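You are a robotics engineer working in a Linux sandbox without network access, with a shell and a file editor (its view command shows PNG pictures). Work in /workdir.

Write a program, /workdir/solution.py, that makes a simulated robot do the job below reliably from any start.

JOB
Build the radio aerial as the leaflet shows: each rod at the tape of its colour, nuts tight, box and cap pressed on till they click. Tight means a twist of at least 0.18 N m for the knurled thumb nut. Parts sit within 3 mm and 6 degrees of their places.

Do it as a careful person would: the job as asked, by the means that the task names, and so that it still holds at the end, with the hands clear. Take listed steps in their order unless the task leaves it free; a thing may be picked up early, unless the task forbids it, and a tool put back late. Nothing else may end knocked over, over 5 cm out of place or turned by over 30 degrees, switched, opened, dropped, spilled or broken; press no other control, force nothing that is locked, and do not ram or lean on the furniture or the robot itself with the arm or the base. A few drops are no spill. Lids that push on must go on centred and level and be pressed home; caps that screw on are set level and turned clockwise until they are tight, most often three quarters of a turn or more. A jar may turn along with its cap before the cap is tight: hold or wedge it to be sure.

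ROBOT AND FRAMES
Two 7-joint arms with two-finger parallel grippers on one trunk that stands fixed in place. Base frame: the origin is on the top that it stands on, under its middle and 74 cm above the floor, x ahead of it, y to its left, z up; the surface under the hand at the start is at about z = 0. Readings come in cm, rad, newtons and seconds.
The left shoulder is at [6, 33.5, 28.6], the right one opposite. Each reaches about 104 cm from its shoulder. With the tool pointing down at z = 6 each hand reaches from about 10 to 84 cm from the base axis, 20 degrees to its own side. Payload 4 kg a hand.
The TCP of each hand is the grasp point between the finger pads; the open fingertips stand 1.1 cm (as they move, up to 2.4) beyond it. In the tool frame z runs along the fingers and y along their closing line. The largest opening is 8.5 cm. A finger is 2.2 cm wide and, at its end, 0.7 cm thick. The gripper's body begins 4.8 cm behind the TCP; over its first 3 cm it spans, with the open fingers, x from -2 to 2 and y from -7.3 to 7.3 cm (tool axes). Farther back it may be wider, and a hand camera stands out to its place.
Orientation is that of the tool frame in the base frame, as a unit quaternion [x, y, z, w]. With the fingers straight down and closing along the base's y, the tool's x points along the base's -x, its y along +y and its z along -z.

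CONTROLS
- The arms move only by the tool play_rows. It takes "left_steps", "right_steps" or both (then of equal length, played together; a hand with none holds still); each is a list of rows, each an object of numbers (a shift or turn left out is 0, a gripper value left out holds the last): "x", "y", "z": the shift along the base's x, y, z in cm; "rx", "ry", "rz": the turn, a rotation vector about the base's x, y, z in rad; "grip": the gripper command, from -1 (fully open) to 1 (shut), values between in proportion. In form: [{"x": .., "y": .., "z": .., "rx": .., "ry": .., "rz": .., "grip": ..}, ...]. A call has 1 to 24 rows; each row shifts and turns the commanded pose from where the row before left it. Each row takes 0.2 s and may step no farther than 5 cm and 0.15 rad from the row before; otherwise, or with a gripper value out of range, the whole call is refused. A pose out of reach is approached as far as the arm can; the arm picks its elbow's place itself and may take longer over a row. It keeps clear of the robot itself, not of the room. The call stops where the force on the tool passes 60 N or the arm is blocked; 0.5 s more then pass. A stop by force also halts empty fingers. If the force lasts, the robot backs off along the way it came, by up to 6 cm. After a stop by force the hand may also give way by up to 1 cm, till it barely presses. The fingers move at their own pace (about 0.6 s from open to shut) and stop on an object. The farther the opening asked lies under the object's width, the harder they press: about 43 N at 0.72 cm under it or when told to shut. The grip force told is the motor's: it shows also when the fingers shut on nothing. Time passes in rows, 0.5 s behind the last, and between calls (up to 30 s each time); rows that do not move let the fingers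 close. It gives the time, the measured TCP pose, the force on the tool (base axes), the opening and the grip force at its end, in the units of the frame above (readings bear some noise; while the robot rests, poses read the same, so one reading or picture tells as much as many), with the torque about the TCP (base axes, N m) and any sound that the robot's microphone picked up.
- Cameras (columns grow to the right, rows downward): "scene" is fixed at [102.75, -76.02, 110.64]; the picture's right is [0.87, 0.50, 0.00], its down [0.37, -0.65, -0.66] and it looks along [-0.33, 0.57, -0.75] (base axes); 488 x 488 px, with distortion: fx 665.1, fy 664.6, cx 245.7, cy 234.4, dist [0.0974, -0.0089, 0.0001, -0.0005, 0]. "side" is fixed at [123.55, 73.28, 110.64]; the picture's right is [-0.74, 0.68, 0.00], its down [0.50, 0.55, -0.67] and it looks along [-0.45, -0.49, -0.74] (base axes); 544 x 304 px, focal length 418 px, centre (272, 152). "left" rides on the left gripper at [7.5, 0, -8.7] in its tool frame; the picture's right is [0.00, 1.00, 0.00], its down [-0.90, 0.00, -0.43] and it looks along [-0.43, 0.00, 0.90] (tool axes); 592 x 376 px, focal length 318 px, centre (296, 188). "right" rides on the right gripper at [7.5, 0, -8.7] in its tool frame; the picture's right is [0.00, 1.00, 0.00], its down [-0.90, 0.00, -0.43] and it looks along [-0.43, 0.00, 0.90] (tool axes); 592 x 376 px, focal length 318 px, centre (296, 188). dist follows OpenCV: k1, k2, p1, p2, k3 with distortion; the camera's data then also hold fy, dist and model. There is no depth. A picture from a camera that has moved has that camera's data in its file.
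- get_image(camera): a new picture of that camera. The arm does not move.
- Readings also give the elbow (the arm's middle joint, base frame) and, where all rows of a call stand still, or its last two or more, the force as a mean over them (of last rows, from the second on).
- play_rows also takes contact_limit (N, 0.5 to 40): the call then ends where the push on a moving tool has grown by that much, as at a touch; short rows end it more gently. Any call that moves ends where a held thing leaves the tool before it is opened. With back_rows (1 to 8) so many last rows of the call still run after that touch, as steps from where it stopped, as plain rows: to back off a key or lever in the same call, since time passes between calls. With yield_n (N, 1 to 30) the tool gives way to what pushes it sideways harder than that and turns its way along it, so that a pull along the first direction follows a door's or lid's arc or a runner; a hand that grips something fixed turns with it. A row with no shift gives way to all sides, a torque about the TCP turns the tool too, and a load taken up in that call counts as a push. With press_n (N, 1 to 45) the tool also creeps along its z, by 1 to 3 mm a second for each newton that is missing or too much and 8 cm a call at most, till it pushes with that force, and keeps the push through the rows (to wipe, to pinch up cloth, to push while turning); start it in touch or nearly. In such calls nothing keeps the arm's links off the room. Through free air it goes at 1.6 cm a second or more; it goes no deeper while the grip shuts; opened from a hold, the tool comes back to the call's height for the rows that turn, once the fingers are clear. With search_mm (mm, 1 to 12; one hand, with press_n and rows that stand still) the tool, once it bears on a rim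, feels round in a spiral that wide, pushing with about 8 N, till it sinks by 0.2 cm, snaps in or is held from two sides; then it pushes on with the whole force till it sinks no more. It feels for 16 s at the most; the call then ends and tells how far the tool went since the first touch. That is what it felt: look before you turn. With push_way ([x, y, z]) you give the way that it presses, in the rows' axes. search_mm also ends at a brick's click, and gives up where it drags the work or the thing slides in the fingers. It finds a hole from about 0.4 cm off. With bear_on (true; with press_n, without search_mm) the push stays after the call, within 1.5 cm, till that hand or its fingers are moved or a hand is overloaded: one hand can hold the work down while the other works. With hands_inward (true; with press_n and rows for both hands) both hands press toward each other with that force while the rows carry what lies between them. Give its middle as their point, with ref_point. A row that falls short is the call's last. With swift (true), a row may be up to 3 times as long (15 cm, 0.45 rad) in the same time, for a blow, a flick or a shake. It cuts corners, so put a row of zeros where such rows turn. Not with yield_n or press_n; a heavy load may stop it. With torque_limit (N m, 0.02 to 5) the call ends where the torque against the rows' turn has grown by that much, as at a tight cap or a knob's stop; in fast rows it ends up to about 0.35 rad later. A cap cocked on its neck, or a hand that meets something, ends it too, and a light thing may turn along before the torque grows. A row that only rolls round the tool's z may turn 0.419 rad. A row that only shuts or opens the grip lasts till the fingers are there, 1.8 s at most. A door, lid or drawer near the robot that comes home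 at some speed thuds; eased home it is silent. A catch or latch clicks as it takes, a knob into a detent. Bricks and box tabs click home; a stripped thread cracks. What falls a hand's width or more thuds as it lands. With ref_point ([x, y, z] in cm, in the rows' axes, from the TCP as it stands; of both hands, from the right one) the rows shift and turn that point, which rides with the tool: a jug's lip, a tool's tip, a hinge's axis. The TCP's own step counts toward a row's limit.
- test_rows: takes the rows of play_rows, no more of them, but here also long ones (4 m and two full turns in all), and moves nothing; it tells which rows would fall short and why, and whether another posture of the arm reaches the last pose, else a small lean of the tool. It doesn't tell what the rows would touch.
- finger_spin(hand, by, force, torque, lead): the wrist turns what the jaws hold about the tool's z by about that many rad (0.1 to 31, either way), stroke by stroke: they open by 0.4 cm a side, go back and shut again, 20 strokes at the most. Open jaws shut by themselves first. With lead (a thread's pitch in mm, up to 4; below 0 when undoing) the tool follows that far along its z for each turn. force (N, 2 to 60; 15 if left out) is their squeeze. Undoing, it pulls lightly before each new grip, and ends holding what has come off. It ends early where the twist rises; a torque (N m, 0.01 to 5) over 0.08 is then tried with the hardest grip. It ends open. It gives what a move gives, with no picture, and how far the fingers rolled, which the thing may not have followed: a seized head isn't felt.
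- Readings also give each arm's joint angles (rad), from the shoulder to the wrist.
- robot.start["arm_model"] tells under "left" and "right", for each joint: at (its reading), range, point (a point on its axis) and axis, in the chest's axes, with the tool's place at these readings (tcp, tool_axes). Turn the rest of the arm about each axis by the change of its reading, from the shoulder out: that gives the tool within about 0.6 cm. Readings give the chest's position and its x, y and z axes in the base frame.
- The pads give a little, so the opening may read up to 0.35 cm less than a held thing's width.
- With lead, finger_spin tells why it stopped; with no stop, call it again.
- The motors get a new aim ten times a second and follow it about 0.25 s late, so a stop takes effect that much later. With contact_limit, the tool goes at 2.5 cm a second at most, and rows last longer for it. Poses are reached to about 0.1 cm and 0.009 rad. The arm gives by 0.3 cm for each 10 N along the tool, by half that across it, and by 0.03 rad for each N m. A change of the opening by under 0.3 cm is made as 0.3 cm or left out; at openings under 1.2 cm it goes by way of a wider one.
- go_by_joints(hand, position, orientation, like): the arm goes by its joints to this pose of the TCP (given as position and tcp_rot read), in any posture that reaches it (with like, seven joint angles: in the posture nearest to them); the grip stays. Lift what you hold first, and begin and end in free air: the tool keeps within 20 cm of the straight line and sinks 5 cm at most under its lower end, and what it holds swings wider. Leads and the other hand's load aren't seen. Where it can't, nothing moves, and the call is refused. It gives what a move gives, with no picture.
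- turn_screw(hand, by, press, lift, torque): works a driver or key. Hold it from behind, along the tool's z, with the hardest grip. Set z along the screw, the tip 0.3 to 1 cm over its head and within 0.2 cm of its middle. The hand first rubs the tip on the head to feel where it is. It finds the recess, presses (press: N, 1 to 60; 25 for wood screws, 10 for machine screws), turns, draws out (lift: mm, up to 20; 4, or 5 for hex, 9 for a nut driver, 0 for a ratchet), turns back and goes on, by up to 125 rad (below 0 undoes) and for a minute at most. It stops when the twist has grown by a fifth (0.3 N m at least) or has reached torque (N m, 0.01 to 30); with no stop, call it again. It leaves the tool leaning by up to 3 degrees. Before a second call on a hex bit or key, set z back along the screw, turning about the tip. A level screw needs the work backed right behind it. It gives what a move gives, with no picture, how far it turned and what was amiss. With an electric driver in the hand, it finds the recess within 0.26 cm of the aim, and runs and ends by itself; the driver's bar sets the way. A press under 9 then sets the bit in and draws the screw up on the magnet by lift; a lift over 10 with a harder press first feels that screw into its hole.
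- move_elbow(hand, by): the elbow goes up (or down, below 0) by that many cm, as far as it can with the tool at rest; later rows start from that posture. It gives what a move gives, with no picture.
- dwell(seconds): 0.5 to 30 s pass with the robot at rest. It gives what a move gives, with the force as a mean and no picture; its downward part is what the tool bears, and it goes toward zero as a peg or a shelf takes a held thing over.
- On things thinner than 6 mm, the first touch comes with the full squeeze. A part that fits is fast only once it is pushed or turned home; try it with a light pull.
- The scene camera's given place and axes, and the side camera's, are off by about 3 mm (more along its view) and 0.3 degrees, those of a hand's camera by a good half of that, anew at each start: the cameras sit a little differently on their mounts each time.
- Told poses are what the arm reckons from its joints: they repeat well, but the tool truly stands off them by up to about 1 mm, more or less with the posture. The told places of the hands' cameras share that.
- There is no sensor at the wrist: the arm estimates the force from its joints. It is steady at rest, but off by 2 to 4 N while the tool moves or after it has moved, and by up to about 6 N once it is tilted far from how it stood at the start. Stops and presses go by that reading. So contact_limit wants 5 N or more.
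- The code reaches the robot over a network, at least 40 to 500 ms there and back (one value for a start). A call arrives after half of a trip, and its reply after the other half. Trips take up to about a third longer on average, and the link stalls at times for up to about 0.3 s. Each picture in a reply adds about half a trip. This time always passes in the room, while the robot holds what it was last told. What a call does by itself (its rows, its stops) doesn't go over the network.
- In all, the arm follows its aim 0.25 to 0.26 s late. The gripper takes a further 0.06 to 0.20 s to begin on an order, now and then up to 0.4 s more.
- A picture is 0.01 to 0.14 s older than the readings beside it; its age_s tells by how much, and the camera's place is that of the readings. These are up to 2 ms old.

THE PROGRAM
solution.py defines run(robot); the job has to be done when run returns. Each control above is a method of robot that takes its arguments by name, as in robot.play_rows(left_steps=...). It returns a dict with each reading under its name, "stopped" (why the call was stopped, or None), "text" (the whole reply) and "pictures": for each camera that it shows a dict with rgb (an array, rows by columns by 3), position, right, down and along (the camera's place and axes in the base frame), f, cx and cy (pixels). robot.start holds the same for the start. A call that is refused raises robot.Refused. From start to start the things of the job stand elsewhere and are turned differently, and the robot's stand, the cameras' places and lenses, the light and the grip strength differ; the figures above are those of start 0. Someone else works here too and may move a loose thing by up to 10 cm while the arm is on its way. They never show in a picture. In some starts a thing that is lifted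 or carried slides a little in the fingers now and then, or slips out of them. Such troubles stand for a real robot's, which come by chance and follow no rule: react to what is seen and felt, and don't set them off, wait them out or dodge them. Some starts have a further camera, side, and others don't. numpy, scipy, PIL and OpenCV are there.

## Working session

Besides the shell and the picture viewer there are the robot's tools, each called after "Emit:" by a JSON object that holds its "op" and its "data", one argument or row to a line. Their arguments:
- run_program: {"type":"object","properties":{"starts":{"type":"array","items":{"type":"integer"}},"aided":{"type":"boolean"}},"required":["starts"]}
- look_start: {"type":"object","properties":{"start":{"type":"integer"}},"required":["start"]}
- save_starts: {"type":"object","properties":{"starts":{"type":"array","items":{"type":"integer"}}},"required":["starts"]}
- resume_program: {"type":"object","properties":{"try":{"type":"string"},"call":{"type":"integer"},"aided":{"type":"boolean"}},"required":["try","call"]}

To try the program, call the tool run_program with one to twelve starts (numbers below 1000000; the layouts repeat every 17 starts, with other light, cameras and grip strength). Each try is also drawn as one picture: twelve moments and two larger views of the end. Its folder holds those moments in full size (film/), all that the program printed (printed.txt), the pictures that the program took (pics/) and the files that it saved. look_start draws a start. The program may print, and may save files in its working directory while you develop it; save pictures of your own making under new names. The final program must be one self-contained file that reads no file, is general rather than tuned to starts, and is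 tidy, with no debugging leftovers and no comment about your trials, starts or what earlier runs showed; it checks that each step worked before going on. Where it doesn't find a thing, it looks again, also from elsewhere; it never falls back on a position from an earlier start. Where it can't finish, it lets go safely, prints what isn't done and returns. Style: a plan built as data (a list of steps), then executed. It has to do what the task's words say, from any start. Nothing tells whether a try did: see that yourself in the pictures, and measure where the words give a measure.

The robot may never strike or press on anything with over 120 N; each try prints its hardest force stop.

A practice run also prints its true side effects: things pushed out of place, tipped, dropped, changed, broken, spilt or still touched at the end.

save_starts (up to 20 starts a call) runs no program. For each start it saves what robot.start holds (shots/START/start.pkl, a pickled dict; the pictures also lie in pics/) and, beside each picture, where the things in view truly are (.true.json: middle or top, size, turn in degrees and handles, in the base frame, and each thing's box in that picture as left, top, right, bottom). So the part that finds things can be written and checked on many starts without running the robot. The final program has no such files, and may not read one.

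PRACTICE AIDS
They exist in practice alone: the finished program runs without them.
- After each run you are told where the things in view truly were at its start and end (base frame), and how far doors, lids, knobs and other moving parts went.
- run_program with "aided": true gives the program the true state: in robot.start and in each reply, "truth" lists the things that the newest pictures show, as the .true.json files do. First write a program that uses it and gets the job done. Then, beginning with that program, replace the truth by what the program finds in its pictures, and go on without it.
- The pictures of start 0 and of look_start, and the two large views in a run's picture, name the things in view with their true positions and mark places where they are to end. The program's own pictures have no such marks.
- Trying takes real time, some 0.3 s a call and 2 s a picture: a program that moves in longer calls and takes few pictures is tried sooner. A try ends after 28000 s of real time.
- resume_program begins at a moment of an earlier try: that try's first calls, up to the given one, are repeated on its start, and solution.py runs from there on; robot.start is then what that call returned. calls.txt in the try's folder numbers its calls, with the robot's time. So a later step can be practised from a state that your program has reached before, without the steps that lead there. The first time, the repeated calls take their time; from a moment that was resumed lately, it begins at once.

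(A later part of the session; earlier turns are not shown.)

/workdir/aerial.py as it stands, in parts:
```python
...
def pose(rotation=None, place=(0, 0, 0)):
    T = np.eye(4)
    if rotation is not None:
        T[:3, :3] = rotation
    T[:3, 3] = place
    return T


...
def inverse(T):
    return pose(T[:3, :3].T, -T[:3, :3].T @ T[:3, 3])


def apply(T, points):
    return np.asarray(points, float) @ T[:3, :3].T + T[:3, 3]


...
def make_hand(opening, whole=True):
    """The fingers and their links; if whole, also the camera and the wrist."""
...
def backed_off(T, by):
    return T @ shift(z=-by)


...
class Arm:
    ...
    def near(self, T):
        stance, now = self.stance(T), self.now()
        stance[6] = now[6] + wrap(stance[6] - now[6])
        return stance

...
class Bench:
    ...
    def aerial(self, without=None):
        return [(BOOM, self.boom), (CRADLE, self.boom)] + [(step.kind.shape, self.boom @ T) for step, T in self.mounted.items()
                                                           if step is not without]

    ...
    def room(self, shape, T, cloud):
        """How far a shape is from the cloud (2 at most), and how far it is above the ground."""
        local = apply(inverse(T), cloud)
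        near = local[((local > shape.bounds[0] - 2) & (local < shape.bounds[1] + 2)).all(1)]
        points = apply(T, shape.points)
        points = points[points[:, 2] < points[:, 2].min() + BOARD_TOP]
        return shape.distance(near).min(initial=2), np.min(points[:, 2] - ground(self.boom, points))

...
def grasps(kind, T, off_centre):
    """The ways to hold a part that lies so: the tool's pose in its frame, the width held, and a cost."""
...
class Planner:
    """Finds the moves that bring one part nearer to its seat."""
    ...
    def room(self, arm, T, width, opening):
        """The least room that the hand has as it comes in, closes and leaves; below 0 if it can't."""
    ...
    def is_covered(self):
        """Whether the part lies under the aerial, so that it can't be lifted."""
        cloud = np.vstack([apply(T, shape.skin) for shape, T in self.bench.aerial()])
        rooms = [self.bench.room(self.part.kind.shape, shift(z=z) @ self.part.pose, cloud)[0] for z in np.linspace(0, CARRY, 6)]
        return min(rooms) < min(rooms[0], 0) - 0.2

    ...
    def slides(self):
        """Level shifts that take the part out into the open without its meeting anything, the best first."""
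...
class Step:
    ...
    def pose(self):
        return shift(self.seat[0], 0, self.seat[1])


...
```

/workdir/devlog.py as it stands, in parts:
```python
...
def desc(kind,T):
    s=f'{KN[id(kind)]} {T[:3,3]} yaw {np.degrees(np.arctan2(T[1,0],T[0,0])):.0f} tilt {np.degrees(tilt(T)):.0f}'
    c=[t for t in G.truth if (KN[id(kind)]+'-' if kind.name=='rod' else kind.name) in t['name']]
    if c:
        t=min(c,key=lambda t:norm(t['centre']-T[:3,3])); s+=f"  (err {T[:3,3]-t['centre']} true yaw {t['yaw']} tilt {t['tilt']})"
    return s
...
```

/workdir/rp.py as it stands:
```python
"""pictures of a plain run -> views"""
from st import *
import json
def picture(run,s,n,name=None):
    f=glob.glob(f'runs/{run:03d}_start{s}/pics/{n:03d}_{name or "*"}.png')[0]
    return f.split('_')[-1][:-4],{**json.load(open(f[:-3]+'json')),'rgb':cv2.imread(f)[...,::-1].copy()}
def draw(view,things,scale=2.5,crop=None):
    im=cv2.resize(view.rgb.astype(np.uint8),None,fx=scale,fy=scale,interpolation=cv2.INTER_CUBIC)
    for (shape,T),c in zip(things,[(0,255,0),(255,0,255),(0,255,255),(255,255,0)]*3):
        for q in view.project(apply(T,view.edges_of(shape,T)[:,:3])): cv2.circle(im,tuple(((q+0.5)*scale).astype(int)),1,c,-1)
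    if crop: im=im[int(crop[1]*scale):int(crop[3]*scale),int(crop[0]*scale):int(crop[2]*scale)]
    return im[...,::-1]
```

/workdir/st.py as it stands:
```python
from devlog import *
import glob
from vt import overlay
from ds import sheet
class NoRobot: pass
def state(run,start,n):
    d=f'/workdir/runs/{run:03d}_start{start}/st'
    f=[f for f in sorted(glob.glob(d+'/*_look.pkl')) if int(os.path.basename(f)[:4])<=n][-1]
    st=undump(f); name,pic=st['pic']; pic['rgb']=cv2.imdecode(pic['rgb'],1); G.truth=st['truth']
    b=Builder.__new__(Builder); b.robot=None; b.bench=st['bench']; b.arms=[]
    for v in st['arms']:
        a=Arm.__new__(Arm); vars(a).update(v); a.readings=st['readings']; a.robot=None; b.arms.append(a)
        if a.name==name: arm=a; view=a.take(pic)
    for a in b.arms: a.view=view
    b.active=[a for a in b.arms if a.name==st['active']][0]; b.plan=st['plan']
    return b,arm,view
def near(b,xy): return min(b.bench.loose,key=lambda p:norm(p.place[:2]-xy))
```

```bash
cd /workdir; ./L 31 75 | sed -n 1,95p | cut -c1-175; cat src/70_plan.py
```

```text
   0    0.0 calibration [array([-0.19,  0.08,  0.27]), array([ 0.01,  0.  , -0.11])]
   5   23.5  > view_of
   8   27.3  > view_of
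  11   31.0  > view_of
  14   34.8  > view_of
  17   37.1  > view_of
  20   39.9   + new red [78.48 17.71  2.57] yaw 45 tilt 10  (err [-0.02  0.01 -0.03] true yaw 45.0 tilt 15)
  20   39.9   + new yellow [71.7  10.91  2.57] yaw 45 tilt 9  (err [ 0.    0.01 -0.03] true yaw 45.0 tilt 15)
  20   39.9   + new green [81.88 21.09  2.57] yaw 45 tilt 13  (err [-0.02 -0.01 -0.03] true yaw 45.0 tilt 15)
  20   39.9   + new blue [75.   14.21  2.57] yaw 45 tilt 3  (err [-0.1  -0.09 -0.03] true yaw 45.0 tilt 15)
  20   39.9   + new nut [ 41.14 -26.25   1.6 ] yaw -0 tilt 0  (err [-0.06  0.05 -0.  ] true yaw 68.0 tilt 0)
  20   39.9   + new nut [ 34.87 -16.71   1.6 ] yaw -0 tilt 0  (err [-0.03  0.09 -0.  ] true yaw -45.0 tilt 0)
  20   39.9   + new nut [ 39.82 -38.03   1.6 ] yaw -0 tilt 0  (err [0.02 0.07 0.  ] true yaw 13.0 tilt 0)
  20   39.9   + new cap [ 33.52 -41.59   1.81] yaw -0 tilt 0  (err [-0.08  0.01 -0.09] true yaw -98.0 tilt 0)
  20   39.9   + new saddle [ 40.37 -12.32   1.98] yaw 3 tilt 0  (err [-0.03  0.08 -0.02] true yaw 3.0 tilt 0)
  20   39.9   + new saddle [ 49.16 -31.49   1.98] yaw 131 tilt 0  (err [-0.04  0.01 -0.02] true yaw 130.0 tilt 0)
  20   39.9   + new saddle [ 54.89 -21.95   1.98] yaw 127 tilt 0  (err [-0.01  0.05 -0.02] true yaw -54.0 tilt 0)
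  20   39.9   + new saddle [ 9.11 -7.42  1.08] yaw 59 tilt 0  (err [ 0.01  0.08 -0.02] true yaw -123.0 tilt 0)
  20   39.9   + new box [ 29.64 -33.81   2.67] yaw 167 tilt 90  (err [-0.06 -0.01 -0.03] true yaw 167.0 tilt 90)
  20   39.9   + new nut [ 34.24 -23.77   1.6 ] yaw -0 tilt 0  (err [ 0.04  0.03 -0.  ] true yaw 152.0 tilt 0)
  20   39.9 bench ('red', 'yellow', 'green', 'blue') boom [53.7  -7.05  0.  ] yaw 44.94 true [53.7, -7.1, 5.3] 45.0 0 leaflet [36.24  6.51  0.  ]
  20   39.9 ==== STEP saddle at the red tape cpu 33
  23   62.6   refit nut [ 34.77 -16.73   1.59] yaw -1 tilt 0  (err [-0.13  0.07 -0.01] true yaw -45.0 tilt 0) share 0.77
  23   62.6   refit saddle [ 40.28 -12.35   1.99] yaw 2 tilt 0  (err [-0.12  0.05 -0.01] true yaw 3.0 tilt 0) share 0.80
  24   62.6 pick left final saddle [ 40.28 -12.35   1.99] yaw 2 tilt 0  (err [-0.12  0.05 -0.01] true yaw 3.0 tilt 0) lean 0/0 open 5.2 width 3.6
  27   69.3   refit saddle [ 40.3  -12.35   1.97] yaw 3 tilt 0  (err [-0.1   0.05 -0.03] true yaw 3.0 tilt 0) share 0.83
  31   77.4  > thread_on
  31   77.4 DROP saddle 1 of 10
  32   79.3 TROUBLE the saddle slipped out of the fingers @ check_hold < follow < travel
  32   79.3  > recover
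  38   90.2   refit saddle [ 9.02 -7.46  1.08] yaw 58 tilt 0  (err [-0.08  0.04 -0.02] true yaw -123.0 tilt 0) share 0.77
  39   90.2 pick left final saddle [ 9.02 -7.46  1.08] yaw 58 tilt 0  (err [-0.08  0.04 -0.02] true yaw -123.0 tilt 0) lean 15/15 open 4.2 width 2.6
  43  100.5   refit saddle [ 8.96 -7.46  1.08] yaw 57 tilt 0  (err [-0.14  0.04 -0.02] true yaw -123.0 tilt 0) share 0.81
  47  108.0  > thread_on
  48  112.5 TROUBLE the saddle slipped out of the fingers @ check_hold < follow < travel
  48  112.5  > recover
  53  119.3   refit saddle [ 49.13 -31.49   1.98] yaw 130 tilt 0  (err [-0.07  0.01 -0.02] true yaw 130.0 tilt 0) share 0.76
  55  128.5 pick right final saddle [ 49.13 -31.49   1.98] yaw 130 tilt 0  (err [-0.07  0.01 -0.02] true yaw 130.0 tilt 0) lean 0/0 open 5.2 width 3.6
  58  132.4   refit saddle [ 49.38 -31.65   1.97] yaw 130 tilt 0  (err [ 0.18 -0.15 -0.03] true yaw 130.0 tilt 0) share 0.79
  62  139.8  > thread_on
  64  143.9   grasp moved [-0.05 -0.    0.42] [-0.07 -0.49 -0.01] saddle [ 41.55 -19.11   9.29] yaw 45 tilt 0  (err [ 0.15 -0.11 -0.11] true yaw 45.0 tilt 0)
  64  143.9   track True boom [53.88 -7.21  0.  ] yaw 44.97 true [53.7, -7.1, 5.3] 45.0 0
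  72  157.0   track True boom [53.82 -7.13 -0.01] yaw 45.20 true [53.7, -7.1, 5.3] 45.0 0
  72  157.0   seated local [-17.     0.01   4.85] saddle [ 41.83 -19.19   4.83] yaw 45 tilt 0  (err [ 0.13 -0.09  0.03] true yaw 45.0 tilt 0)
  72  157.0 ==== STEP saddle at the yellow tape cpu 45
  76  162.5   refit saddle [ 55.11 -22.09   1.97] yaw 126 tilt 0  (err [ 0.21 -0.09 -0.03] true yaw -54.0 tilt 0) share 0.75
  77  162.5 pick right final saddle [ 55.11 -22.09   1.97] yaw 126 tilt 0  (err [ 0.21 -0.09 -0.03] true yaw -54.0 tilt 0) lean 0/0 open 5.2 width 3.6
  80  170.2   refit saddle [ 55.08 -22.07   1.99] yaw 126 tilt 0  (err [ 0.18 -0.07 -0.01] true yaw -54.0 tilt 0) share 0.73
  84  177.8  > thread_on
  86  182.3   grasp moved [-0.01 -0.   -0.  ] [ 0.04 -0.19 -0.04] saddle [ 48.8  -12.08   9.66] yaw -135 tilt 0  (err [ 0.1  -0.18 -0.04] true yaw 45.0 tilt 0)
  86  182.3   track True boom [53.89 -7.17  0.  ] yaw 45.00 true [53.7, -7.1, 5.3] 45.0 0
  94  195.7   track True boom [53.9  -7.18  0.02] yaw 44.81 true [53.8, -7.0, 5.3] 45.0 0
  94  195.7   seated local [-6.96  0.03  4.77] saddle [ 48.94 -12.07   4.79] yaw -135 tilt 0  (err [ 0.14 -0.17 -0.01] true yaw 45.0 tilt 0)
  94  195.7 ==== STEP saddle at the green tape cpu 50
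  94  195.7  > view_of
  98  200.4  > view_of
 101  204.9   + new saddle [ 41.1  -14.92   1.98] yaw 19 tilt 0  (err [ 0.3  -0.02 -0.02] true yaw 19.0 tilt 0)
 101  204.9   + new saddle [ 23.53 -16.59   1.98] yaw 175 tilt 0  (err [ 0.33 -0.09 -0.02] true yaw 175.0 tilt 0)
 104  209.2   refit saddle [ 40.98 -14.96   1.98] yaw 19 tilt 0  (err [ 0.18 -0.06 -0.02] true yaw 19.0 tilt 0) share 0.63
 104  209.2 TROUBLE no hand can take the saddle @ advance < do < do2
 104  209.2  > recover
 107  237.6   refit saddle [ 40.92 -14.93   1.98] yaw 19 tilt 0  (err [ 0.12 -0.03 -0.02] true yaw 19.0 tilt 0) share 0.65
 107  237.6  > push
 110  269.4   refit nut [ 34.94 -16.83   1.66] yaw -3 tilt 6  (err [ 0.04 -0.03  0.06] true yaw -45.0 tilt 0) share 0.84
 111  269.4 pick right to [44.73 -2.2   1.62] nut [ 34.94 -16.83   1.66] yaw -3 tilt 6  (err [ 0.04 -0.03  0.06] true yaw -45.0 tilt 0) lean 6/0 open 4.3 width 2.7
 114  279.0   refit nut [ 34.98 -16.84   1.6 ] yaw -3 tilt 0  (err [ 0.08 -0.04 -0.  ] true yaw -45.0 tilt 0) share 0.77
 118  287.3  > put_down
 120  291.2   grasp moved [-0.02 -0.   -0.  ] [-0.01 -0.04 -0.  ] nut [44.73 -2.19  4.41] yaw -4 tilt 0  (err [ 0.13 -0.09  0.01] true yaw -46.0 tilt 0)
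 128  305.1   refit saddle [ 40.95 -14.94   1.98] yaw 19 tilt 0  (err [ 0.15 -0.04 -0.02] true yaw 19.0 tilt 0) share 0.65
 128  305.1  > push
 128  305.1 TROUBLE no hand can take the saddle @ advance < do < do2
 128  305.1  > recover
 132  339.6   refit saddle [ 23.31 -16.58   1.97] yaw 175 tilt 0  (err [ 0.11 -0.08 -0.03] true yaw 175.0 tilt 0) share 0.75
 135  354.7 pick left final saddle [ 23.31 -16.58   1.97] yaw 175 tilt 0  (err [ 0.11 -0.08 -0.03] true yaw 175.0 tilt 0) lean 0/0 open 4.2 width 2.6
 139  362.9   refit saddle [ 23.09 -16.48   1.98] yaw 175 tilt 0  (err [-0.11  0.02 -0.02] true yaw 175.0 tilt 0) share 0.72
 143  370.0  > thread_on
 146  377.9   grasp moved [0.01 0.01 0.  ] [-0.    0.31 -0.05] saddle [57.54 -3.72  9.7 ] yaw -135 tilt 0  (err [-0.06  0.08  0.  ] true yaw -135.0 tilt 0)
 146  377.9   track True boom [53.67 -7.03  0.02] yaw 44.85 true [53.8, -7.0, 5.3] 45.0 0
 154  391.1   track True boom [53.71 -7.05  0.01] yaw 44.82 true [53.8, -7.0, 5.3] 45.0 0
 154  391.1   seated local [4.98 0.01 4.74] saddle [57.23 -3.52  4.74] yaw -135 tilt 0  (err [-0.07  0.08 -0.06] true yaw -135.0 tilt 0)
 154  391.1 ==== STEP saddle at the blue tape cpu 186
 158  398.8   refit saddle [ 40.76 -14.83   1.98] yaw 19 tilt 0  (err [-0.04  0.07 -0.02] true yaw 19.0 tilt 0) share 0.80
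 158  398.8  > push
 158  398.8 TROUBLE no hand can take the saddle @ advance < do < do2
 158  398.8  > recover
 163  437.9   refit saddle [ 40.74 -14.87   1.98] yaw 19 tilt 0  (err [-0.06  0.03 -0.02] true yaw 19.0 tilt 0) share 0.82
 163  437.9  > push
 163  437.9 TROUBLE no hand can take the saddle @ advance < do < do2
 163  437.9  > recover
 166  472.8   refit saddle [ 40.73 -14.82   1.98] yaw 19 tilt 0  (err [-0.07  0.08 -0.02] true yaw 19.0 tilt 0) share 0.81
 166  472.8  > push
 166  472.8 TROUBLE no hand can take the saddle @ advance < do < do2
 166  472.8  > recover
 169  507.8   refit saddle [ 40.73 -14.82   1.98] yaw 19 tilt 0  (err [-0.07  0.08 -0.02] true yaw 19.0 tilt 0) share 0.78
 169  507.8  > push


# ---------------------------------------------------------------- planning moves

STAND_OFF = 5.5     # the hand halts this far behind a grasp to look once more
CARRY = 2.8         # how high a part is lifted to be carried


@dataclass(eq=False)
class Move:
    """One hand takes a part and sets it somewhere: on its seat if final, else on the board."""
    arm: Arm
    grasp: np.ndarray       # the tool's pose in the part's frame
    width: float
    opening: float
    goal: np.ndarray
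    final: bool


def grasps(kind, T, off_centre):
    """The ways to hold a part that lies so: the tool's pose in its frame, the width held, and a cost."""
    if not kind.round:
        lines = [(side * np.eye(3)[axis], axis) for axis in kind.closing for side in (-1, 1)]
    else:
        level = np.arctan2(T[2, 0], -T[2, 1]) if abs(T[2, 2]) < 0.99 else 0.0
        lines = [(np.array([np.cos(level + a), np.sin(level + a), 0]), 0) for a in np.arange(12) * np.pi / 6]
    for (closing, axis), pitch in itertools.product(lines, wrap(np.arange(24) * np.pi / 12)):
        way = turn(pitch * closing)[:3, :3] @ -Z
        if (T[:3, :3] @ way)[2] < -0.45:
            width, across = kind.size[axis], np.cross(closing, way)
            for depth, aside in itertools.product(kind.depths, (0, -0.55, 0.55) if off_centre else (0,)):
                place = kind.hold * Z + (depth - fingertip(width)) * way + aside * across
                cost = 0.15 * kind.closing.index(axis) + 0.2 * kind.depths.index(depth) + abs(aside)
                yield pose(np.column_stack([across, closing, way]), place), width, abs(pitch), cost


def tube_grasps(T):
    """The ways to hold a rod beside its block, from any side, so as to shift or roll it."""
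    for roll, pitch in itertools.product(np.arange(24) * np.pi / 12, (0, -0.35, 0.35)):
        for side in (-1, 1):
            grasp = turn(roll * Y) @ turn(side * np.pi / 2 * Z) @ turn(pitch * Y) @ DOWN
            if (T @ grasp)[2, 2] < -0.6:
                for along, depth in itertools.product((-3.8, 3.8, -9, 9), (0.3, 0.1)):
                    yield at(grasp, along * Y + (depth - fingertip(TUBE)) * grasp[:3, 2]), TUBE, abs(pitch), 1 + 0.1 * abs(along) - depth


class Planner:
    """Finds the moves that bring one part nearer to its seat."""

    def __init__(self, bench, arms, active, part):
        self.bench, self.arms, self.active, self.part = bench, arms, active, part
        self.cloud = bench.cloud(part)
        self.tall = self.cloud[self.cloud[:, 2] > 12][::5]
        self.refusals = Counter()       # by arm and finality: the moves that the arm turned out not to reach
        self.whim = np.random.default_rng(part.failures)    # after failures, other grasps get their turn

    def usable(self, arm, T, lift):
        return (arm.reaches(T, 0.4) and arm.reaches(backed_off(T, STAND_OFF), 0.2) and arm.reaches(shift(z=lift) @ T, 0.2)
                and arm.twists_to(arm.stance(T)))

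    def room(self, arm, T, width, opening):
        """The least room that the hand has as it comes in, closes and leaves; below 0 if it can't."""
        least = 2.0
        for hand, back in ((opening, 0), (width, 0), (opening, 1.5), (opening, 3.5), (opening, STAND_OFF)):
            beside, above = self.bench.room(make_hand(round(hand, 1)), backed_off(T, back), self.cloud)
            least = min(least, beside - 0.15)
            if least < 0 or above < 0.18:
                return -1
        forearm = np.linspace(arm.wrist(T), arm.elbow(T), 6) + arm.shoulder
        return least if norm(forearm[:, None] - self.tall).min() > 8 else -1

    def moves(self, source, goals, final):
        """The moves from the source to one of the goals, the best first."""
        heap, rooms, order = [], {}, itertools.count()
        holds = list(grasps(self.part.kind, source, off_centre=source is self.part.pose and not final))
        if self.part.kind.name == "rod" and not final:
            holds += tube_grasps(source)
        for arm, (grasp, width, pitch, cost) in itertools.product(self.arms, holds):
            pick = source @ grasp
            if (final and pitch > 0.3) or not self.usable(arm, pick, 0):
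                continue
            start = arm.stance(pick)
            cost += 1.5 * tilt(pick @ DOWN) + 0.06 * abs(start[6] - arm.now()[6]) + 0.3 * (arm is not self.active)
            cost += 0.4 * np.clip(self.part.failures - 1, 0, 4) * self.whim.random()
            for goal in goals:
                put = goal @ grasp
                if put[2, 2] < -0.45 and self.usable(arm, put, 5):
                    rolled = abs(arm.stance(put)[6] - start[6]) * (1 if self.part.kind.name == "rod" else 0.08)
                    move = Move(arm, grasp, width, width + 1.6, goal, final)
                    heap.append((cost + (3 if final else 1) * tilt(put @ DOWN) + rolled, next(order), False, move))
        heapq.heapify(heap)
        while heap:
            cost, _, checked, move = heapq.heappop(heap)
            if self.refusals[move.arm, final] >= (5 if final else 12):
                continue
            if checked:
                yield move
                continue
            key = (move.arm, id(move.grasp))
            if key not in rooms:
                rooms[key] = max(((self.room(move.arm, source @ move.grasp, move.width, move.width + gap), gap) for gap in (1.6, 1.0, 0.7)),
                                 key=lambda found: min(found[0], 0.4) + 0.4 * found[1] * (found[0] >= 0))
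            room, gap = rooms[key]
            put = shift(z=0.15 if final else 0.35) @ move.goal @ move.grasp
            if room >= 0 and self.room(move.arm, put, move.width, move.width + 0.9) >= 0:
                move.opening = move.width + gap
                heapq.heappush(heap, (cost + 1.5 * max(0.8 - room, 0) + 0.5 * (1.6 - gap), next(order), True, move))

    def spots(self, source, seat, count):
        """Free places on the way to the seat, some way apart from each other."""
        def detour(entry):
            spot, room = entry
            hands = [arm for arm in self.arms if arm.reaches(at(DOWN, spot + 9 * Z), 2)]
            serves = any(arm.reaches(at(DOWN, seat[:3, 3] + 7 * Z), 0.2) for arm in hands)
            return (0.3 * (norm(spot - source[:3, 3]) + norm(spot - seat[:3, 3])) - 3 * min(room, 9) - 6 * len(hands) + 100 * (not serves)
                    + 2 * max(board_edge(self.bench.boom, spot)[0] + 7, 0))
        chosen = []
        for spot, _ in sorted(self.bench.free_spots(self.part), key=detour):
            if len(chosen) < count and all(norm(spot - other) > 4.5 for other in chosen):
                chosen.append(spot)
        return chosen

    def lying(self, spot, rest):
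        """The part on a spot, resting so, in all the ways that it can be turned there."""
        kind, boom = self.part.kind, self.bench.boom
        if kind.name == "rod":
            return [at(boom @ rest @ twin, spot) for twin in kind.twins()]
        return [set_down(kind, at(boom @ turn(yaw * Z) @ rest, spot), boom) for yaw in np.arange(12) * np.pi / 6]

    def rests(self, stops):
        """The ways to set the part down, if so many stops are left before its seat."""
        if self.part.kind.name == "rod":
            return [turn(roll * Y) for roll in ((0.2, -0.2) if stops == 1 else (0.79, -0.79, 1.31, -1.31))]
        return [np.eye(4)] if stops == 1 else [turn(np.pi / 2 * axis) for axis in (X, Y)]

    def as_it_lies(self, T):
        """The ways to set the part down that are most like this pose."""
        return self.rests(1) + self.rests(2) if self.part.kind.name == "rod" else [flattened(self.part.kind, inverse(self.bench.boom) @ T)]

    def routes(self, source, seat, stops, spots=None):
        """First moves of the routes that set the part down so many times before its seat."""
        if stops == 0:
            yield from self.moves(source, [seat @ twin for twin in self.part.kind.twins()], True)
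            return
        for spot, rest in itertools.product(spots or self.spots(source, seat, 8 if stops == 1 else 3), self.rests(stops)):
            leads_on = {}
            for move in itertools.islice(self.moves(source, self.lying(spot, rest), False), 6):
                if id(move.goal) not in leads_on:
                    leads_on[id(move.goal)] = any(self.routes(move.goal, seat, stops - 1, [spot]))
                if leads_on[id(move.goal)]:
                    yield move

    def is_covered(self):
        """Whether the part lies under the aerial, so that it can't be lifted."""
        cloud = np.vstack([apply(T, shape.skin) for shape, T in self.bench.aerial()])
        rooms = [self.bench.room(self.part.kind.shape, shift(z=z) @ self.part.pose, cloud)[0] for z in np.linspace(0, CARRY, 6)]
        return min(rooms) < min(rooms[0], 0) - 0.2

    def first_moves(self, seat):
        for stops in range(0 if self.is_covered() and self.slides() else 3):
            yield from self.routes(self.part.pose, seat, stops)

    def resting_places(self, arm):
        """Poses on the board in which the arm can set down the part that it holds."""
        here = arm.tool @ inverse(arm.grasp)
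        for spot, rest in itertools.product(self.spots(here, here, 8), self.as_it_lies(here)):
            for goal in sorted(self.lying(spot, rest), key=lambda goal: abs(arm.stance(goal @ arm.grasp)[6] - arm.now()[6])):
                T = shift(z=0.8) @ goal @ arm.grasp
                if T[2, 2] < -0.45 and self.usable(arm, T, 4) and self.room(arm, T, arm.opening, arm.opening + 1) >= 0:
                    yield goal

    def moves_aside(self):
        """Moves that set the part down elsewhere as it lies."""
        source = self.part.pose
        for spot, rest in itertools.product([] if self.is_covered() else self.spots(source, source, 8), self.as_it_lies(source)[:1]):
            if norm(spot - source[:3, 3]) > 4.5:
                yield from itertools.islice(self.moves(source, self.lying(spot, rest), False), 2)

    def slides(self):
        """Level shifts that take the part out into the open without its meeting anything, the best first."""
        part, low = self.part, self.cloud[self.cloud[:, 2] < 12, :2]
        least = min(self.bench.room(part.kind.shape, part.pose, self.cloud)[0], 0.3) - 0.1
        open_by = lambda place: min(norm(low - place[:2]).min(), 7)
        found = []
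        for a in np.arange(16) * np.pi / 8:
            for far in range(1, 11):
                slide = far * np.array([np.cos(a), np.sin(a), 0])
                outside = board_edge(self.bench.boom, part.place + slide)[0]
                if (self.bench.room(part.kind.shape, shift(*slide) @ part.pose, self.cloud)[0] < least
                        or (outside < 0) != (board_edge(self.bench.boom, part.place)[0] < 0)):
                    break
                if far > 1 and open_by(part.place + slide) > open_by(part.place) + 0.7:
                    found.append((0.15 * far + max(outside + 5, 0) - open_by(part.place + slide), slide))
        return [slide for _, slide in sorted(found, key=lambda entry: entry[0])]

    def pushes(self):
        """Ways to set the shut fingers down behind the part and push it out: the arm, the tool's pose and the shift."""
        skin, hand = apply(self.part.pose, self.part.kind.shape.skin), make_hand(0.0)
        heights = np.linspace(skin[:, 2].min() + 0.45, skin[:, 2].max() - 0.5, 3)
        leans = [np.zeros(3)] + [amount * axis for amount in (0.3, -0.3, 0.6, -0.6) for axis in (X, Y)]
        arms = sorted(self.arms, key=lambda arm: arm is not self.active)
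        cloud = self.cloud[norm(self.cloud - self.part.place) < 22]

        def coming_in(T):
            return [backed_off(T, back) for back in (0, 1.5, 3, STAND_OFF)]

        def behind(T, way):
            starts = (shift(*(-back * way)) @ T for back in np.arange(1, 5, 0.25))
            return next((U for U in starts if all(hand.distance(apply(inverse(V), skin[::3])).min() > 0.25 for V in coming_in(U))), None)

        @lru_cache(maxsize=None)
        def starts(heading):
            found = []
            for aside, height, lean, twist in itertools.product((0, 0.8, -0.8), heights, leans, (0, np.pi / 2)):
                T = shift(*self.part.place[:2], height) @ turn(heading * Z) @ shift(y=aside) @ turn(lean) @ turn(twist * Z) @ DOWN
                T = behind(backed_off(T, fingertip(0)), turn(heading * Z)[:3, 0])
                if T is not None:
                    found += [U for U in (T, T @ turn(np.pi * Z)) if all(min(self.bench.room(hand, V, cloud)) > 0.2 for V in coming_in(U))]
            return found

        for slide in self.slides():
            for T in starts(round(np.arctan2(slide[1], slide[0]), 3)):
                end = shift(*slide) @ T
                arm = next((arm for arm in arms if self.usable(arm, T, 0) and self.usable(arm, end, 0)), None)
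                path = coming_in(end) + [shift(*(share * slide)) @ T for share in (0.2, 0.4, 0.6, 0.8)]
                if arm and all(min(self.bench.room(hand, U, self.cloud)) > 0.2 for U in path):
                    yield arm, T, slide
                    break


def ways(arm, goal, boom):
    """Paths of stances to a goal, from the shortest to the most roundabout."""
    start = arm.now()
    yield [goal]
    for height in (12, 15, 19, 25, 34):
        up, down = (arm.drawn_in(np.array([*s[:2], max(s[2], height), *s[3:]])) for s in (start, goal))
        yield [up, down, goal]
        middle = (up + down) / 2
        along = apply(inverse(boom), middle[:3])[0]
        for via in (middle[:2], apply(boom, along * X)[:2], apply(boom, (min(along, -32), 4, 0))[:2]):
            yield [up, arm.drawn_in(np.array([*via, *middle[2:]])), down, goal]


def low_way(start, goal, boom, is_clear, lane):
    """A path for a load: in from the board's far edge, beside the boom if it is to take a lane, and as low as may be."""
    (x, y, _), (x_goal, _, _) = apply(inverse(boom), [start[:3], goal[:3]])
    vias = [(x, -8)] if y < -10 else []
    enter, leave = np.clip([x, x_goal], -25, 25)
    if lane and abs(enter - leave) > 6:
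        side = 7.5 if y > -2 or x < -27 else -7.5
        vias += [(enter, side), (leave, side)]
    places = np.array([start[:2]] + [apply(boom, (*via, 0))[:2] for via in vias] + [goal[:2]])
    covered = np.cumsum(norm(np.diff(places, axis=0, prepend=places[:1])) + 1e-6)
    corners = [np.array([*place, *(start + (goal - start) * share)[2:]]) for place, share in zip(places, covered / covered[-1])]
    path = np.array([start] + [stance for a, b in zip(corners, corners[1:]) for stance in stances_between(a, b, 2.0)])
    for stance in path[1:-1]:
        stance[2] = next((z for z in np.arange(4, 22, 0.6) if is_clear(np.array([*stance[:2], z, *stance[3:]]))), 22)
    apart = np.abs(np.subtract.outer(np.arange(len(path)), np.arange(len(path))))
    path[:, 2] = np.max(path[:, 2] - 2.0 * np.maximum(apart - 1, 0), axis=1)
    return list(path) + [goal]


def clear_way(bench, arm, goal, low=False):
    """The first path that keeps the hand and its load well clear of everything, or None."""
    cloud, hand = bench.cloud(), make_hand(arm.opening)

    def room(stance):
        T = tool_at(stance)
        rooms = [bench.room(hand, T, cloud)]
        if arm.held:
            rooms.append(bench.room(arm.held.kind.shape, T @ inverse(arm.grasp), cloud))
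        return np.min(rooms, axis=0)

    start = arm.now()
    ends = [(stance, room(stance)) for stance in (start, goal)]

    def is_clear(stance):
        need = np.array([1.5, 2.5 if low else 5.5])
        for end, there in ends:
            need = np.minimum(need, there - 0.2 + 0.5 * max(norm(stance[:2] - end[:2]) - 2.5, 0))
        return (arm.reaches(tool_at(stance), -0.8) or norm(stance[:2] - start[:2]) < 5) and (room(stance) >= need).all()

    lanes = () if not low else (False,) if arm.held.kind.name == "rod" else (True, False)
    for way in itertools.chain((low_way(start, goal, bench.boom, is_clear, lane) for lane in lanes), ways(arm, goal, bench.boom)):
        if all(is_clear(stance) for a, b in zip([start] + way, way) for stance in stances_between(a, b, 1.5)):
            return way
    return None


def outlooks(bench, arms, liked, points, distance, variety=0):
    """Arms and tool poses from which the hand's camera shows all the points, the handiest first."""
    middle, cloud, found = points.mean(0), bench.cloud(), []
    blinds = bench.fixtures()[-3:] + bench.aerial()[:2] * (distance < 30)
    for arm, yaw, pitch, above in itertools.product(arms, np.arange(12) * np.pi / 6 + 0.2 * variety, (0, 0.22, 0.44, -0.2), (0.08, 0.3)):
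        T = turn(yaw * Z) @ turn(pitch * Y) @ DOWN
        T = at(T, middle - apply(T @ MOUNT, distance * np.array([0, -np.sin(above), np.cos(above)])))
        stance = arm.stance(T)
        if arm.reaches(T, 0.5) and arm.twists_to(stance):
            view = arm.view.moved(T @ MOUNT, [(make_hand(WIDEST if distance > 30 else 6.0, False), T)])
            behind = apply(inverse(bench.boom), view.at_height(view.project(middle + (2 * Z - 1.5 * bench.boom[:3, 1])), 0))
            change = stance - arm.now()
            cost = (0.04 * norm(change[:3]) + 0.25 * abs(change[6]) * (variety == 0) + 0.7 * abs(pitch) + 1.5 * (arm is not liked)
                    + 4 * abs(angle(view.eye - middle, Z) - 0.25) + 0.6 * max(-BOARD_HALF[1] - 4 - behind[1], 0)
                    + np.sin(yaw + 2.4 * variety) * (variety > 0) + 6 * (1 - view.shows(points, blinds, 10).mean()))
            found.append((cost, arm, T))
    for _, arm, T in sorted(found, key=lambda entry: entry[0]):
        beside, above = bench.room(make_hand(WIDEST), T, cloud)
        if beside > 1.5 and above > 6:
            yield arm, T
```

```bash
cd /workdir; cat > q5.py <<'E'
from rp import *
b,arm,v=state(31,75,163)
p=near(b,(40.7,-14.8)); print(desc(p.kind,p.pose), apply(inverse(b.bench.boom),p.place), p.failures)
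cv2.imwrite('view/a.png',draw(v,[p.solid]+b.bench.aerial(),2))
pl=Planner(b.bench,b.arms,b.active,p)
print('covered',pl.is_covered(),'room',b.bench.room(p.kind.shape,p.pose,pl.cloud))
t=time.time(); print([ (inverse(b.bench.boom)[:3,:3]@s).round(1) for s in pl.slides()],time.time()-t)
best=[]
for grasp,width,pitch,cost in grasps(p.kind,p.pose,True):
    T=p.pose@grasp
    r=min(b.bench.room(make_hand(round(h,1)),backed_off(T,back),pl.cloud)[0] for h,back in ((width+0.7,0),(width,0),(width+.7,1.5),(width+.7,3.5)))
    best.append((round(r,2),width,round(pitch,2),round(cost,2),round(b.bench.room(make_hand(round(width,1)),T,pl.cloud)[1],2)))
print(sorted(best,reverse=True)[:12])
E
python3 q5.py
```

```text
saddle [ 40.76  -14.827   1.98 ] yaw 19 tilt 0  (err [-0.04   0.073 -0.02 ] true yaw 19.0 tilt 0) [-14.67    3.604   1.958] 3
covered False room (np.float64(0.3807169074300223), np.float64(-0.007116312478160136))
[array([-2.3,  5.5, -0. ]), array([2.7, 6.5, 0. ]), array([-0.,  7.,  0.]), array([-2.7,  6.5, -0. ]), array([-0.,  6.,  0.]), array([-3.1,  7.4, -0. ]), array([-5.7,  5.6, -0. ]), array([3. , 7.4, 0. ]), array([-6.4,  6.3, -0. ]), array([-5. ,  4.9, -0. ]), array([-1.9,  4.6, -0. ]), array([-7.1,  7. , -0. ]), array([2.3, 5.6, 0. ]), array([-0.,  8.,  0.]), array([-4.3,  4.2, -0. ]), array([-0.,  5.,  0.]), array([-3.5,  8.3, -0. ]), array([3.4, 8.3, 0. ]), array([-1.5,  3.7, -0. ]), array([-3.5,  3.5, -0. ]), array([1.9, 4.6, 0. ]), array([-0.,  4.,  0.]), array([-0.,  9.,  0.]), array([-2.8,  2.8, -0. ]), array([-1.2,  2.8, -0. ]), array([1.5, 3.7, 0. ]), array([-3.9,  9.2, -0. ]), array([3.8, 9.3, 0. ]), array([-7.4,  3. , -0. ]), array([-0.,  3.,  0.]), array([-2.1,  2.1, -0. ]), array([-6.5,  2.7, -0. ]), array([-8.3,  3.4, -0. ]), array([-0.8,  1.8, -0. ]),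 array([-9.3,  3.8, -0. ]), array([-5.6,  2.3, -0. ]), array([1.1, 2.8, 0. ]), array([-1.4,  1.4, -0. ]), array([-4.6,  1.9, -0. ]), array([-0., 10.,  0.]), array([-0.,  2.,  0.]), array([-3.7,  1.5, -0. ]), array([-2.8,  1.1, -0. ]), array([0.8, 1.9, 0. ]), array([-1.9,  0.8, -0. ])] 0.12185311317443848
[(np.float64(-0.34), 3.6, np.float64(0.52), 0.9, np.float64(0.81)), (np.float64(-0.34), 3.6, np.float64(0.52), 0.9, np.float64(0.81)), (np.float64(-0.34), 3.6, np.float64(0.52), 0.7, np.float64(0.42)), (np.float64(-0.34), 3.6, np.float64(0.52), 0.7, np.float64(0.42)), (np.float64(-0.34), 3.6, np.float64(0.26), 0.9, np.float64(0.65)), (np.float64(-0.34), 3.6, np.float64(0.26), 0.9, np.float64(0.65)), (np.float64(-0.34), 3.6, np.float64(0.26), 0.35, np.float64(0.79)), (np.float64(-0.34), 3.6, np.float64(0.26), 0.35, np.float64(0.79)), (np.float64(-0.34), 2.6, np.float64(0.79), 0.75, np.float64(0.71)), (np.float64(-0.34), 2.6, np.float64(0.79), 0.75, np.float64(0.71)), (np.float64(-0.34), 2.6, np.float64(0.79), 0.75, np.float64(-0.06)), (np.float64(-0.34), 2.6, np.float64(0.79), 0.75, np.float64(-0.06))]
```

View /workdir/view/a.png

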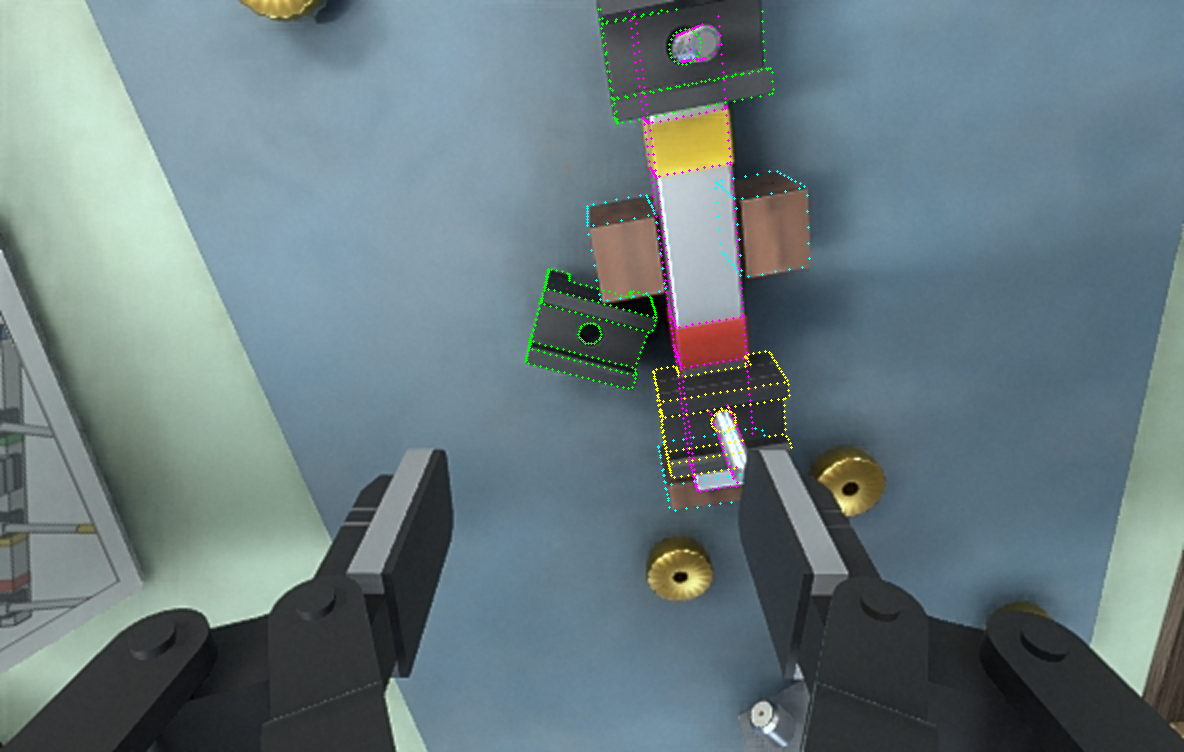

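```bash
cd /workdir; cat src/50_arm.py; cat q4.out | grep -c .; grep "BAD\|NONE\|EXC\|None\|no truth" q4.out; cat stress.py; cat mk
```

```text
# ---------------------------------------------------------------- the arms

DOWN = pose(np.diag([-1.0, 1.0, -1.0]))
UPPER_ARM, FOREARM, WRIST = 42.1, 31.4, 30.95
WIDEST = 8.5
SQUEEZE = 0.4   # how far under a part's width the fingers are told to go
TOUCH = 6.0     # N


class Trouble(Exception):
    """Something did not go as meant; the step is taken up anew."""


def backed_off(T, by):
    return T @ shift(z=-by)


def tool_at(stance):
    """A stance is the tool's place, its lean from straight down (a rotation vector) and its twist."""
    return at(turn(stance[3:6]) @ turn(stance[6] * Z) @ DOWN, stance[:3])


def stances_between(a, b, stride):
    count = int(np.ceil(max(norm(b[:3] - a[:3]) / stride, (norm(b[3:6] - a[3:6]) + abs(b[6] - a[6])) / 0.14, 1e-6)))
    return list(np.linspace(a, b, count + 1)[1:])


def rows_along(stances):
    tools = [tool_at(stance) for stance in stances]
    return [dict(zip(("x", "y", "z", "rx", "ry", "rz"), map(float, [*(b - a)[:3, 3], *rotvec(b @ inverse(a))])))
            for a, b in zip(tools, tools[1:])]


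class Arm:
    """One arm with its hand and camera. The readings are shared between the arms."""

    def __init__(self, robot, name, readings):
        self.robot, self.name, self.readings = robot, name, readings
        self.side = 1 if name == "left" else -1
        self.shoulder = np.add(readings["chest position"], readings["arm_model"][name]["point"][1])
        self.clicked = False                # whether a click was heard while it pressed
        self.held = None                    # the part in the hand
        self.grasp = None                   # the tool's pose in that part's frame
        self.camera_error = np.eye(4)
        self.offset = np.zeros(3)           # from the TCP's reading to its place as the camera's data give it
        self.calibrate(readings["pictures"][name])

    @property
    def tool(self):
        return pose(Rotation.from_quat(self.readings[self.name + "_tcp_rot"]).as_matrix(),
                    self.readings[self.name + "_position"] + self.offset)

    @property
    def opening(self):
        return round(float(np.clip(self.readings[self.name + "_gripper_width"], 0, WIDEST)), 1)

    @property
    def grips(self):
        return self.readings[self.name + "_gripper_force"] > 5

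    def calibrate(self, picture):
        """Finds how the camera truly sits on the hand, from where it sees the finger pads."""
        view = View(picture)
        T, pads = view.pose @ inverse(MOUNT), make_pads(self.readings[self.name + "_gripper_width"])
        fits = [fit(pads, at(T, T[:3, 3] + view.pose[:3, :3] @ start), [view], (0.15, 0.15, 0.3, 0.002, 0.002, 0.002),
                    reaches=(6, 4, 3, 2, 2), prior=T, axes=view.pose)
                for start in itertools.product((-0.2, 0, 0.2), (-0.15, 0.15), (-0.8, -0.4, 0, 0.4, 0.8))]
        best = max(fits, key=lambda f: f.share)
        if best.share > 0.7:
            self.camera_error = inverse(T) @ best.pose
        self.take(picture)

    def take(self, picture):
        T = View(picture).pose @ inverse(MOUNT)
        self.offset = T[:3, 3] - self.readings[self.name + "_position"]
        self.view = View(picture, T @ inverse(self.camera_error) @ inverse(T), [(make_hand(self.opening, False), T)])
        self.view.tool = T
        return self.view

    def picture(self):
        return self.robot.get_image(camera=self.name)["pictures"][self.name]

    def look(self):
        return self.take(self.picture())

    def call(self, control, **arguments):
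        reply = getattr(self.robot, control)(**arguments)
        self.readings.update(reply)
        self.clicked |= any(sound in str(reply.get("heard")) for sound in ("snap", "click"))
        return reply["stopped"]

    def play(self, rows, **arguments):
        """Plays any number of rows, and tells why they were stopped, if they were."""
        for first in range(0, len(rows), 24):
            stopped = self.call("play_rows", **{self.name + "_steps": rows[first:first + 24]}, **arguments)
            if stopped:
                return stopped
        return None

    def set_opening(self, opening):
        if opening == 0 or abs(opening - self.opening) > 0.25:
            self.play([{"grip": float(np.clip(1 - 2 * opening / WIDEST, -1, 1))}])

    def wrist(self, T):
        return T[:3, 3] - WRIST * T[:3, 2] - self.shoulder

    def stance(self, T, wound=2.75):
        """The stance for a tool pose; of the twists that give it, the one nearest to being so far wound."""
        lean = swing(-Z, T[:3, 2])
        level = turn(-lean) @ T @ DOWN
        middle = np.arctan2(*self.wrist(T)[1::-1]) + self.side * wound
        return np.array([*T[:3, 3], *lean, middle + wrap(np.arctan2(level[1, 0], level[0, 0]) - middle)])

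    def now(self):
        return self.stance(self.tool, np.pi - self.readings[self.name + "_joint angles"][6])

    def elbow(self, T):
        wrist = self.wrist(T)
        far = norm(wrist)
        along = (UPPER_ARM ** 2 - FOREARM ** 2 + far ** 2) / (2 * far)
        up = Z - wrist * wrist[2] / far ** 2
        return wrist * along / far + up / norm(up) * np.sqrt(max(UPPER_ARM ** 2 - along ** 2, 0))

    def reaches(self, T, spare=0.0):
        """Whether the arm gets there with its elbow up, in front of its shoulder and away from its joints' ends."""
        wrist = self.wrist(T)
        return (27 + spare < norm(wrist) < 72.3 - spare and norm(wrist[:2]) > 23 + spare and wrist[0] > -3
                and angle(wrist - self.elbow(T), T[:3, 2]) < 1.95)

    def twists_to(self, stance):
        wrist = self.wrist(tool_at(stance))
        return -0.15 < self.side * (stance[6] - np.arctan2(wrist[1], wrist[0])) < 5.5

    def drawn_in(self, stance):
        """The stance moved level, towards or away from the shoulder, till it is in reach."""
        wrist = self.wrist(tool_at(stance))
        flat = norm(wrist[:2])
        change = np.clip(flat, 28, np.sqrt(max(71.5 ** 2 - wrist[2] ** 2, 28 ** 2))) / flat - 1
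        return stance + np.pad(wrist[:2] * change, (0, 5))

    def parking(self):
        way = self.side * 0.42
        return tool_at(np.array([*(self.shoulder[:2] + 42 * np.array([np.cos(way), np.sin(way)])), 38, 0, 0, 0, way + self.side * 1.4]))

    @property
    def contorted(self):
        joints = self.readings[self.name + "_joint angles"]
        return joints[1] < 0 or abs(joints[2]) > 1.6

    def straighten(self):
        """At the parking place, takes the usual posture with the elbow up."""
        T = self.parking()
        self.call("go_by_joints", hand=self.name, position=T[:3, 3].tolist(), like=[-0.42, 0.3, 0, 1.3, 0, 1.5, np.pi - 1.4],
                  orientation=Rotation.from_matrix(T[:3, :3]).as_quat().tolist())

    def can_follow(self, stances):
        path = [self.now()]
        for stance in stances:
            path += list(np.linspace(path[-1], stance, 2 + int(abs(stance[6] - path[-1][6]) / 2))[1:])
        return "fall short" not in self.robot.test_rows(**{self.name + "_steps": rows_along(path)})["text"]

    def follow(self, stances, stride):
        """Goes through free air along these stances, with a halt at each sharp corner."""
        rows, last, heading = [], self.now(), None
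        for stance in stances:
            if norm(stance - last) > 0.01:
                corner = heading is not None and angle(heading, stance - last) > 0.9
                rows += [{}] * corner + rows_along([last] + stances_between(last, stance, stride))
                last, heading = stance, stance - last
        stopped = self.play(rows and rows + [{}])
        self.check_hold()
        if stopped or norm(self.tool[:3, 3] - last[:3]) > 1:
            raise Trouble(f"the {self.name} arm did not get to its goal ({stopped or 'out of reach'})")

    def near(self, T):
        stance, now = self.stance(T), self.now()
        stance[6] = now[6] + wrap(stance[6] - now[6])
        return stance

    def glide(self, T, stride=2.0):
        self.follow([self.near(T)], stride)

    def back_off(self, by):
        """Draws the empty hand back along its fingers, as far as the arm reaches."""
        self.play(rows_along([self.now()] + stances_between(self.now(), self.near(backed_off(self.tool, by)), 2.0)) + [{}])

    def rise(self, by):
        """Goes up, and draws in or leans less where that is needed to stay in reach."""
        goals = [self.drawn_in(self.now() * (1, 1, 1, lean, lean, lean, 1) + np.pad(by * Z, (0, 4))) for lean in (1, 0.8, 0.6, 0.3, 0)]
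        self.follow([next((goal for goal in goals if self.reaches(tool_at(goal))), goals[-1])], 1.2)

    def creep(self, T, stride=0.3):
        """Goes to a pose close by, gently, and stops at a touch. Gives the distance that is left."""
        self.play(rows_along([self.now()] + stances_between(self.now(), self.near(T), stride)), contact_limit=TOUCH)
        self.check_hold()
        return norm(T[:3, 3] - self.tool[:3, 3])

    def check_hold(self):
        if self.held and (not self.grips or self.opening < 0.3):
            part, self.held = self.held, None
            raise Trouble(f"the {part.kind.name} slipped out of the fingers")
64
shots/1045/start.pkl err [-0.14 -0.13] dyaw -0.3 None 18s
shots/1051/start.pkl err [0.03 0.07] dyaw -0.2 None 18s
"""Dev only: drops parts at random points of their carry."""
from devlog import *
def setup(chance,noscrew=True,seed=0):
    rng=np.random.default_rng(seed+int(os.getcwd().split('start')[-1])); done=set(); S=type('S',(),{})(); S.step=None
    do=Builder.do
    def do2(self,step):
        S.step=step
        try: return do(self,step)
        except LookupError as e:
            log('GAVE UP',step.name,e); print('GAVE UP',step.name,e)
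            if step.kind.name in('saddle','rod','box'): raise
    Builder.do=do2
    travel=Builder.travel
    def travel2(self,arm,T):
        if arm.held and S.step not in done:
            done.add(S.step)
            if rng.random()<chance[arm.held.kind.name]:
                play=arm.play
                def play2(rows,**k):
                    del arm.play
                    n=int(rng.uniform(0.05,0.8)*len(rows)); log('DROP',arm.held.kind.name,n,'of',len(rows))
                    g=float(1-2*(arm.opening+0.7)/WIDEST)
                    return play(rows[:n]+[{**r,'grip':g} for r in rows[n:n+2]])
                arm.play=play2
        return travel(self,arm,T)
    Builder.travel=travel2
    if noscrew: Builder.screw=lambda self,step: None
#!/bin/bash
# mk 'args of devlog.run' [extra module]
cat > /workdir/solution.py <<EOT
import os,sys
os.environ["OMP_NUM_THREADS"]=os.environ["OPENBLAS_NUM_THREADS"]="1"
sys.path.insert(0,"/workdir")
import devlog
${2:+import $2}
def run(robot): devlog.run(robot${1:+,$1})
EOT
```

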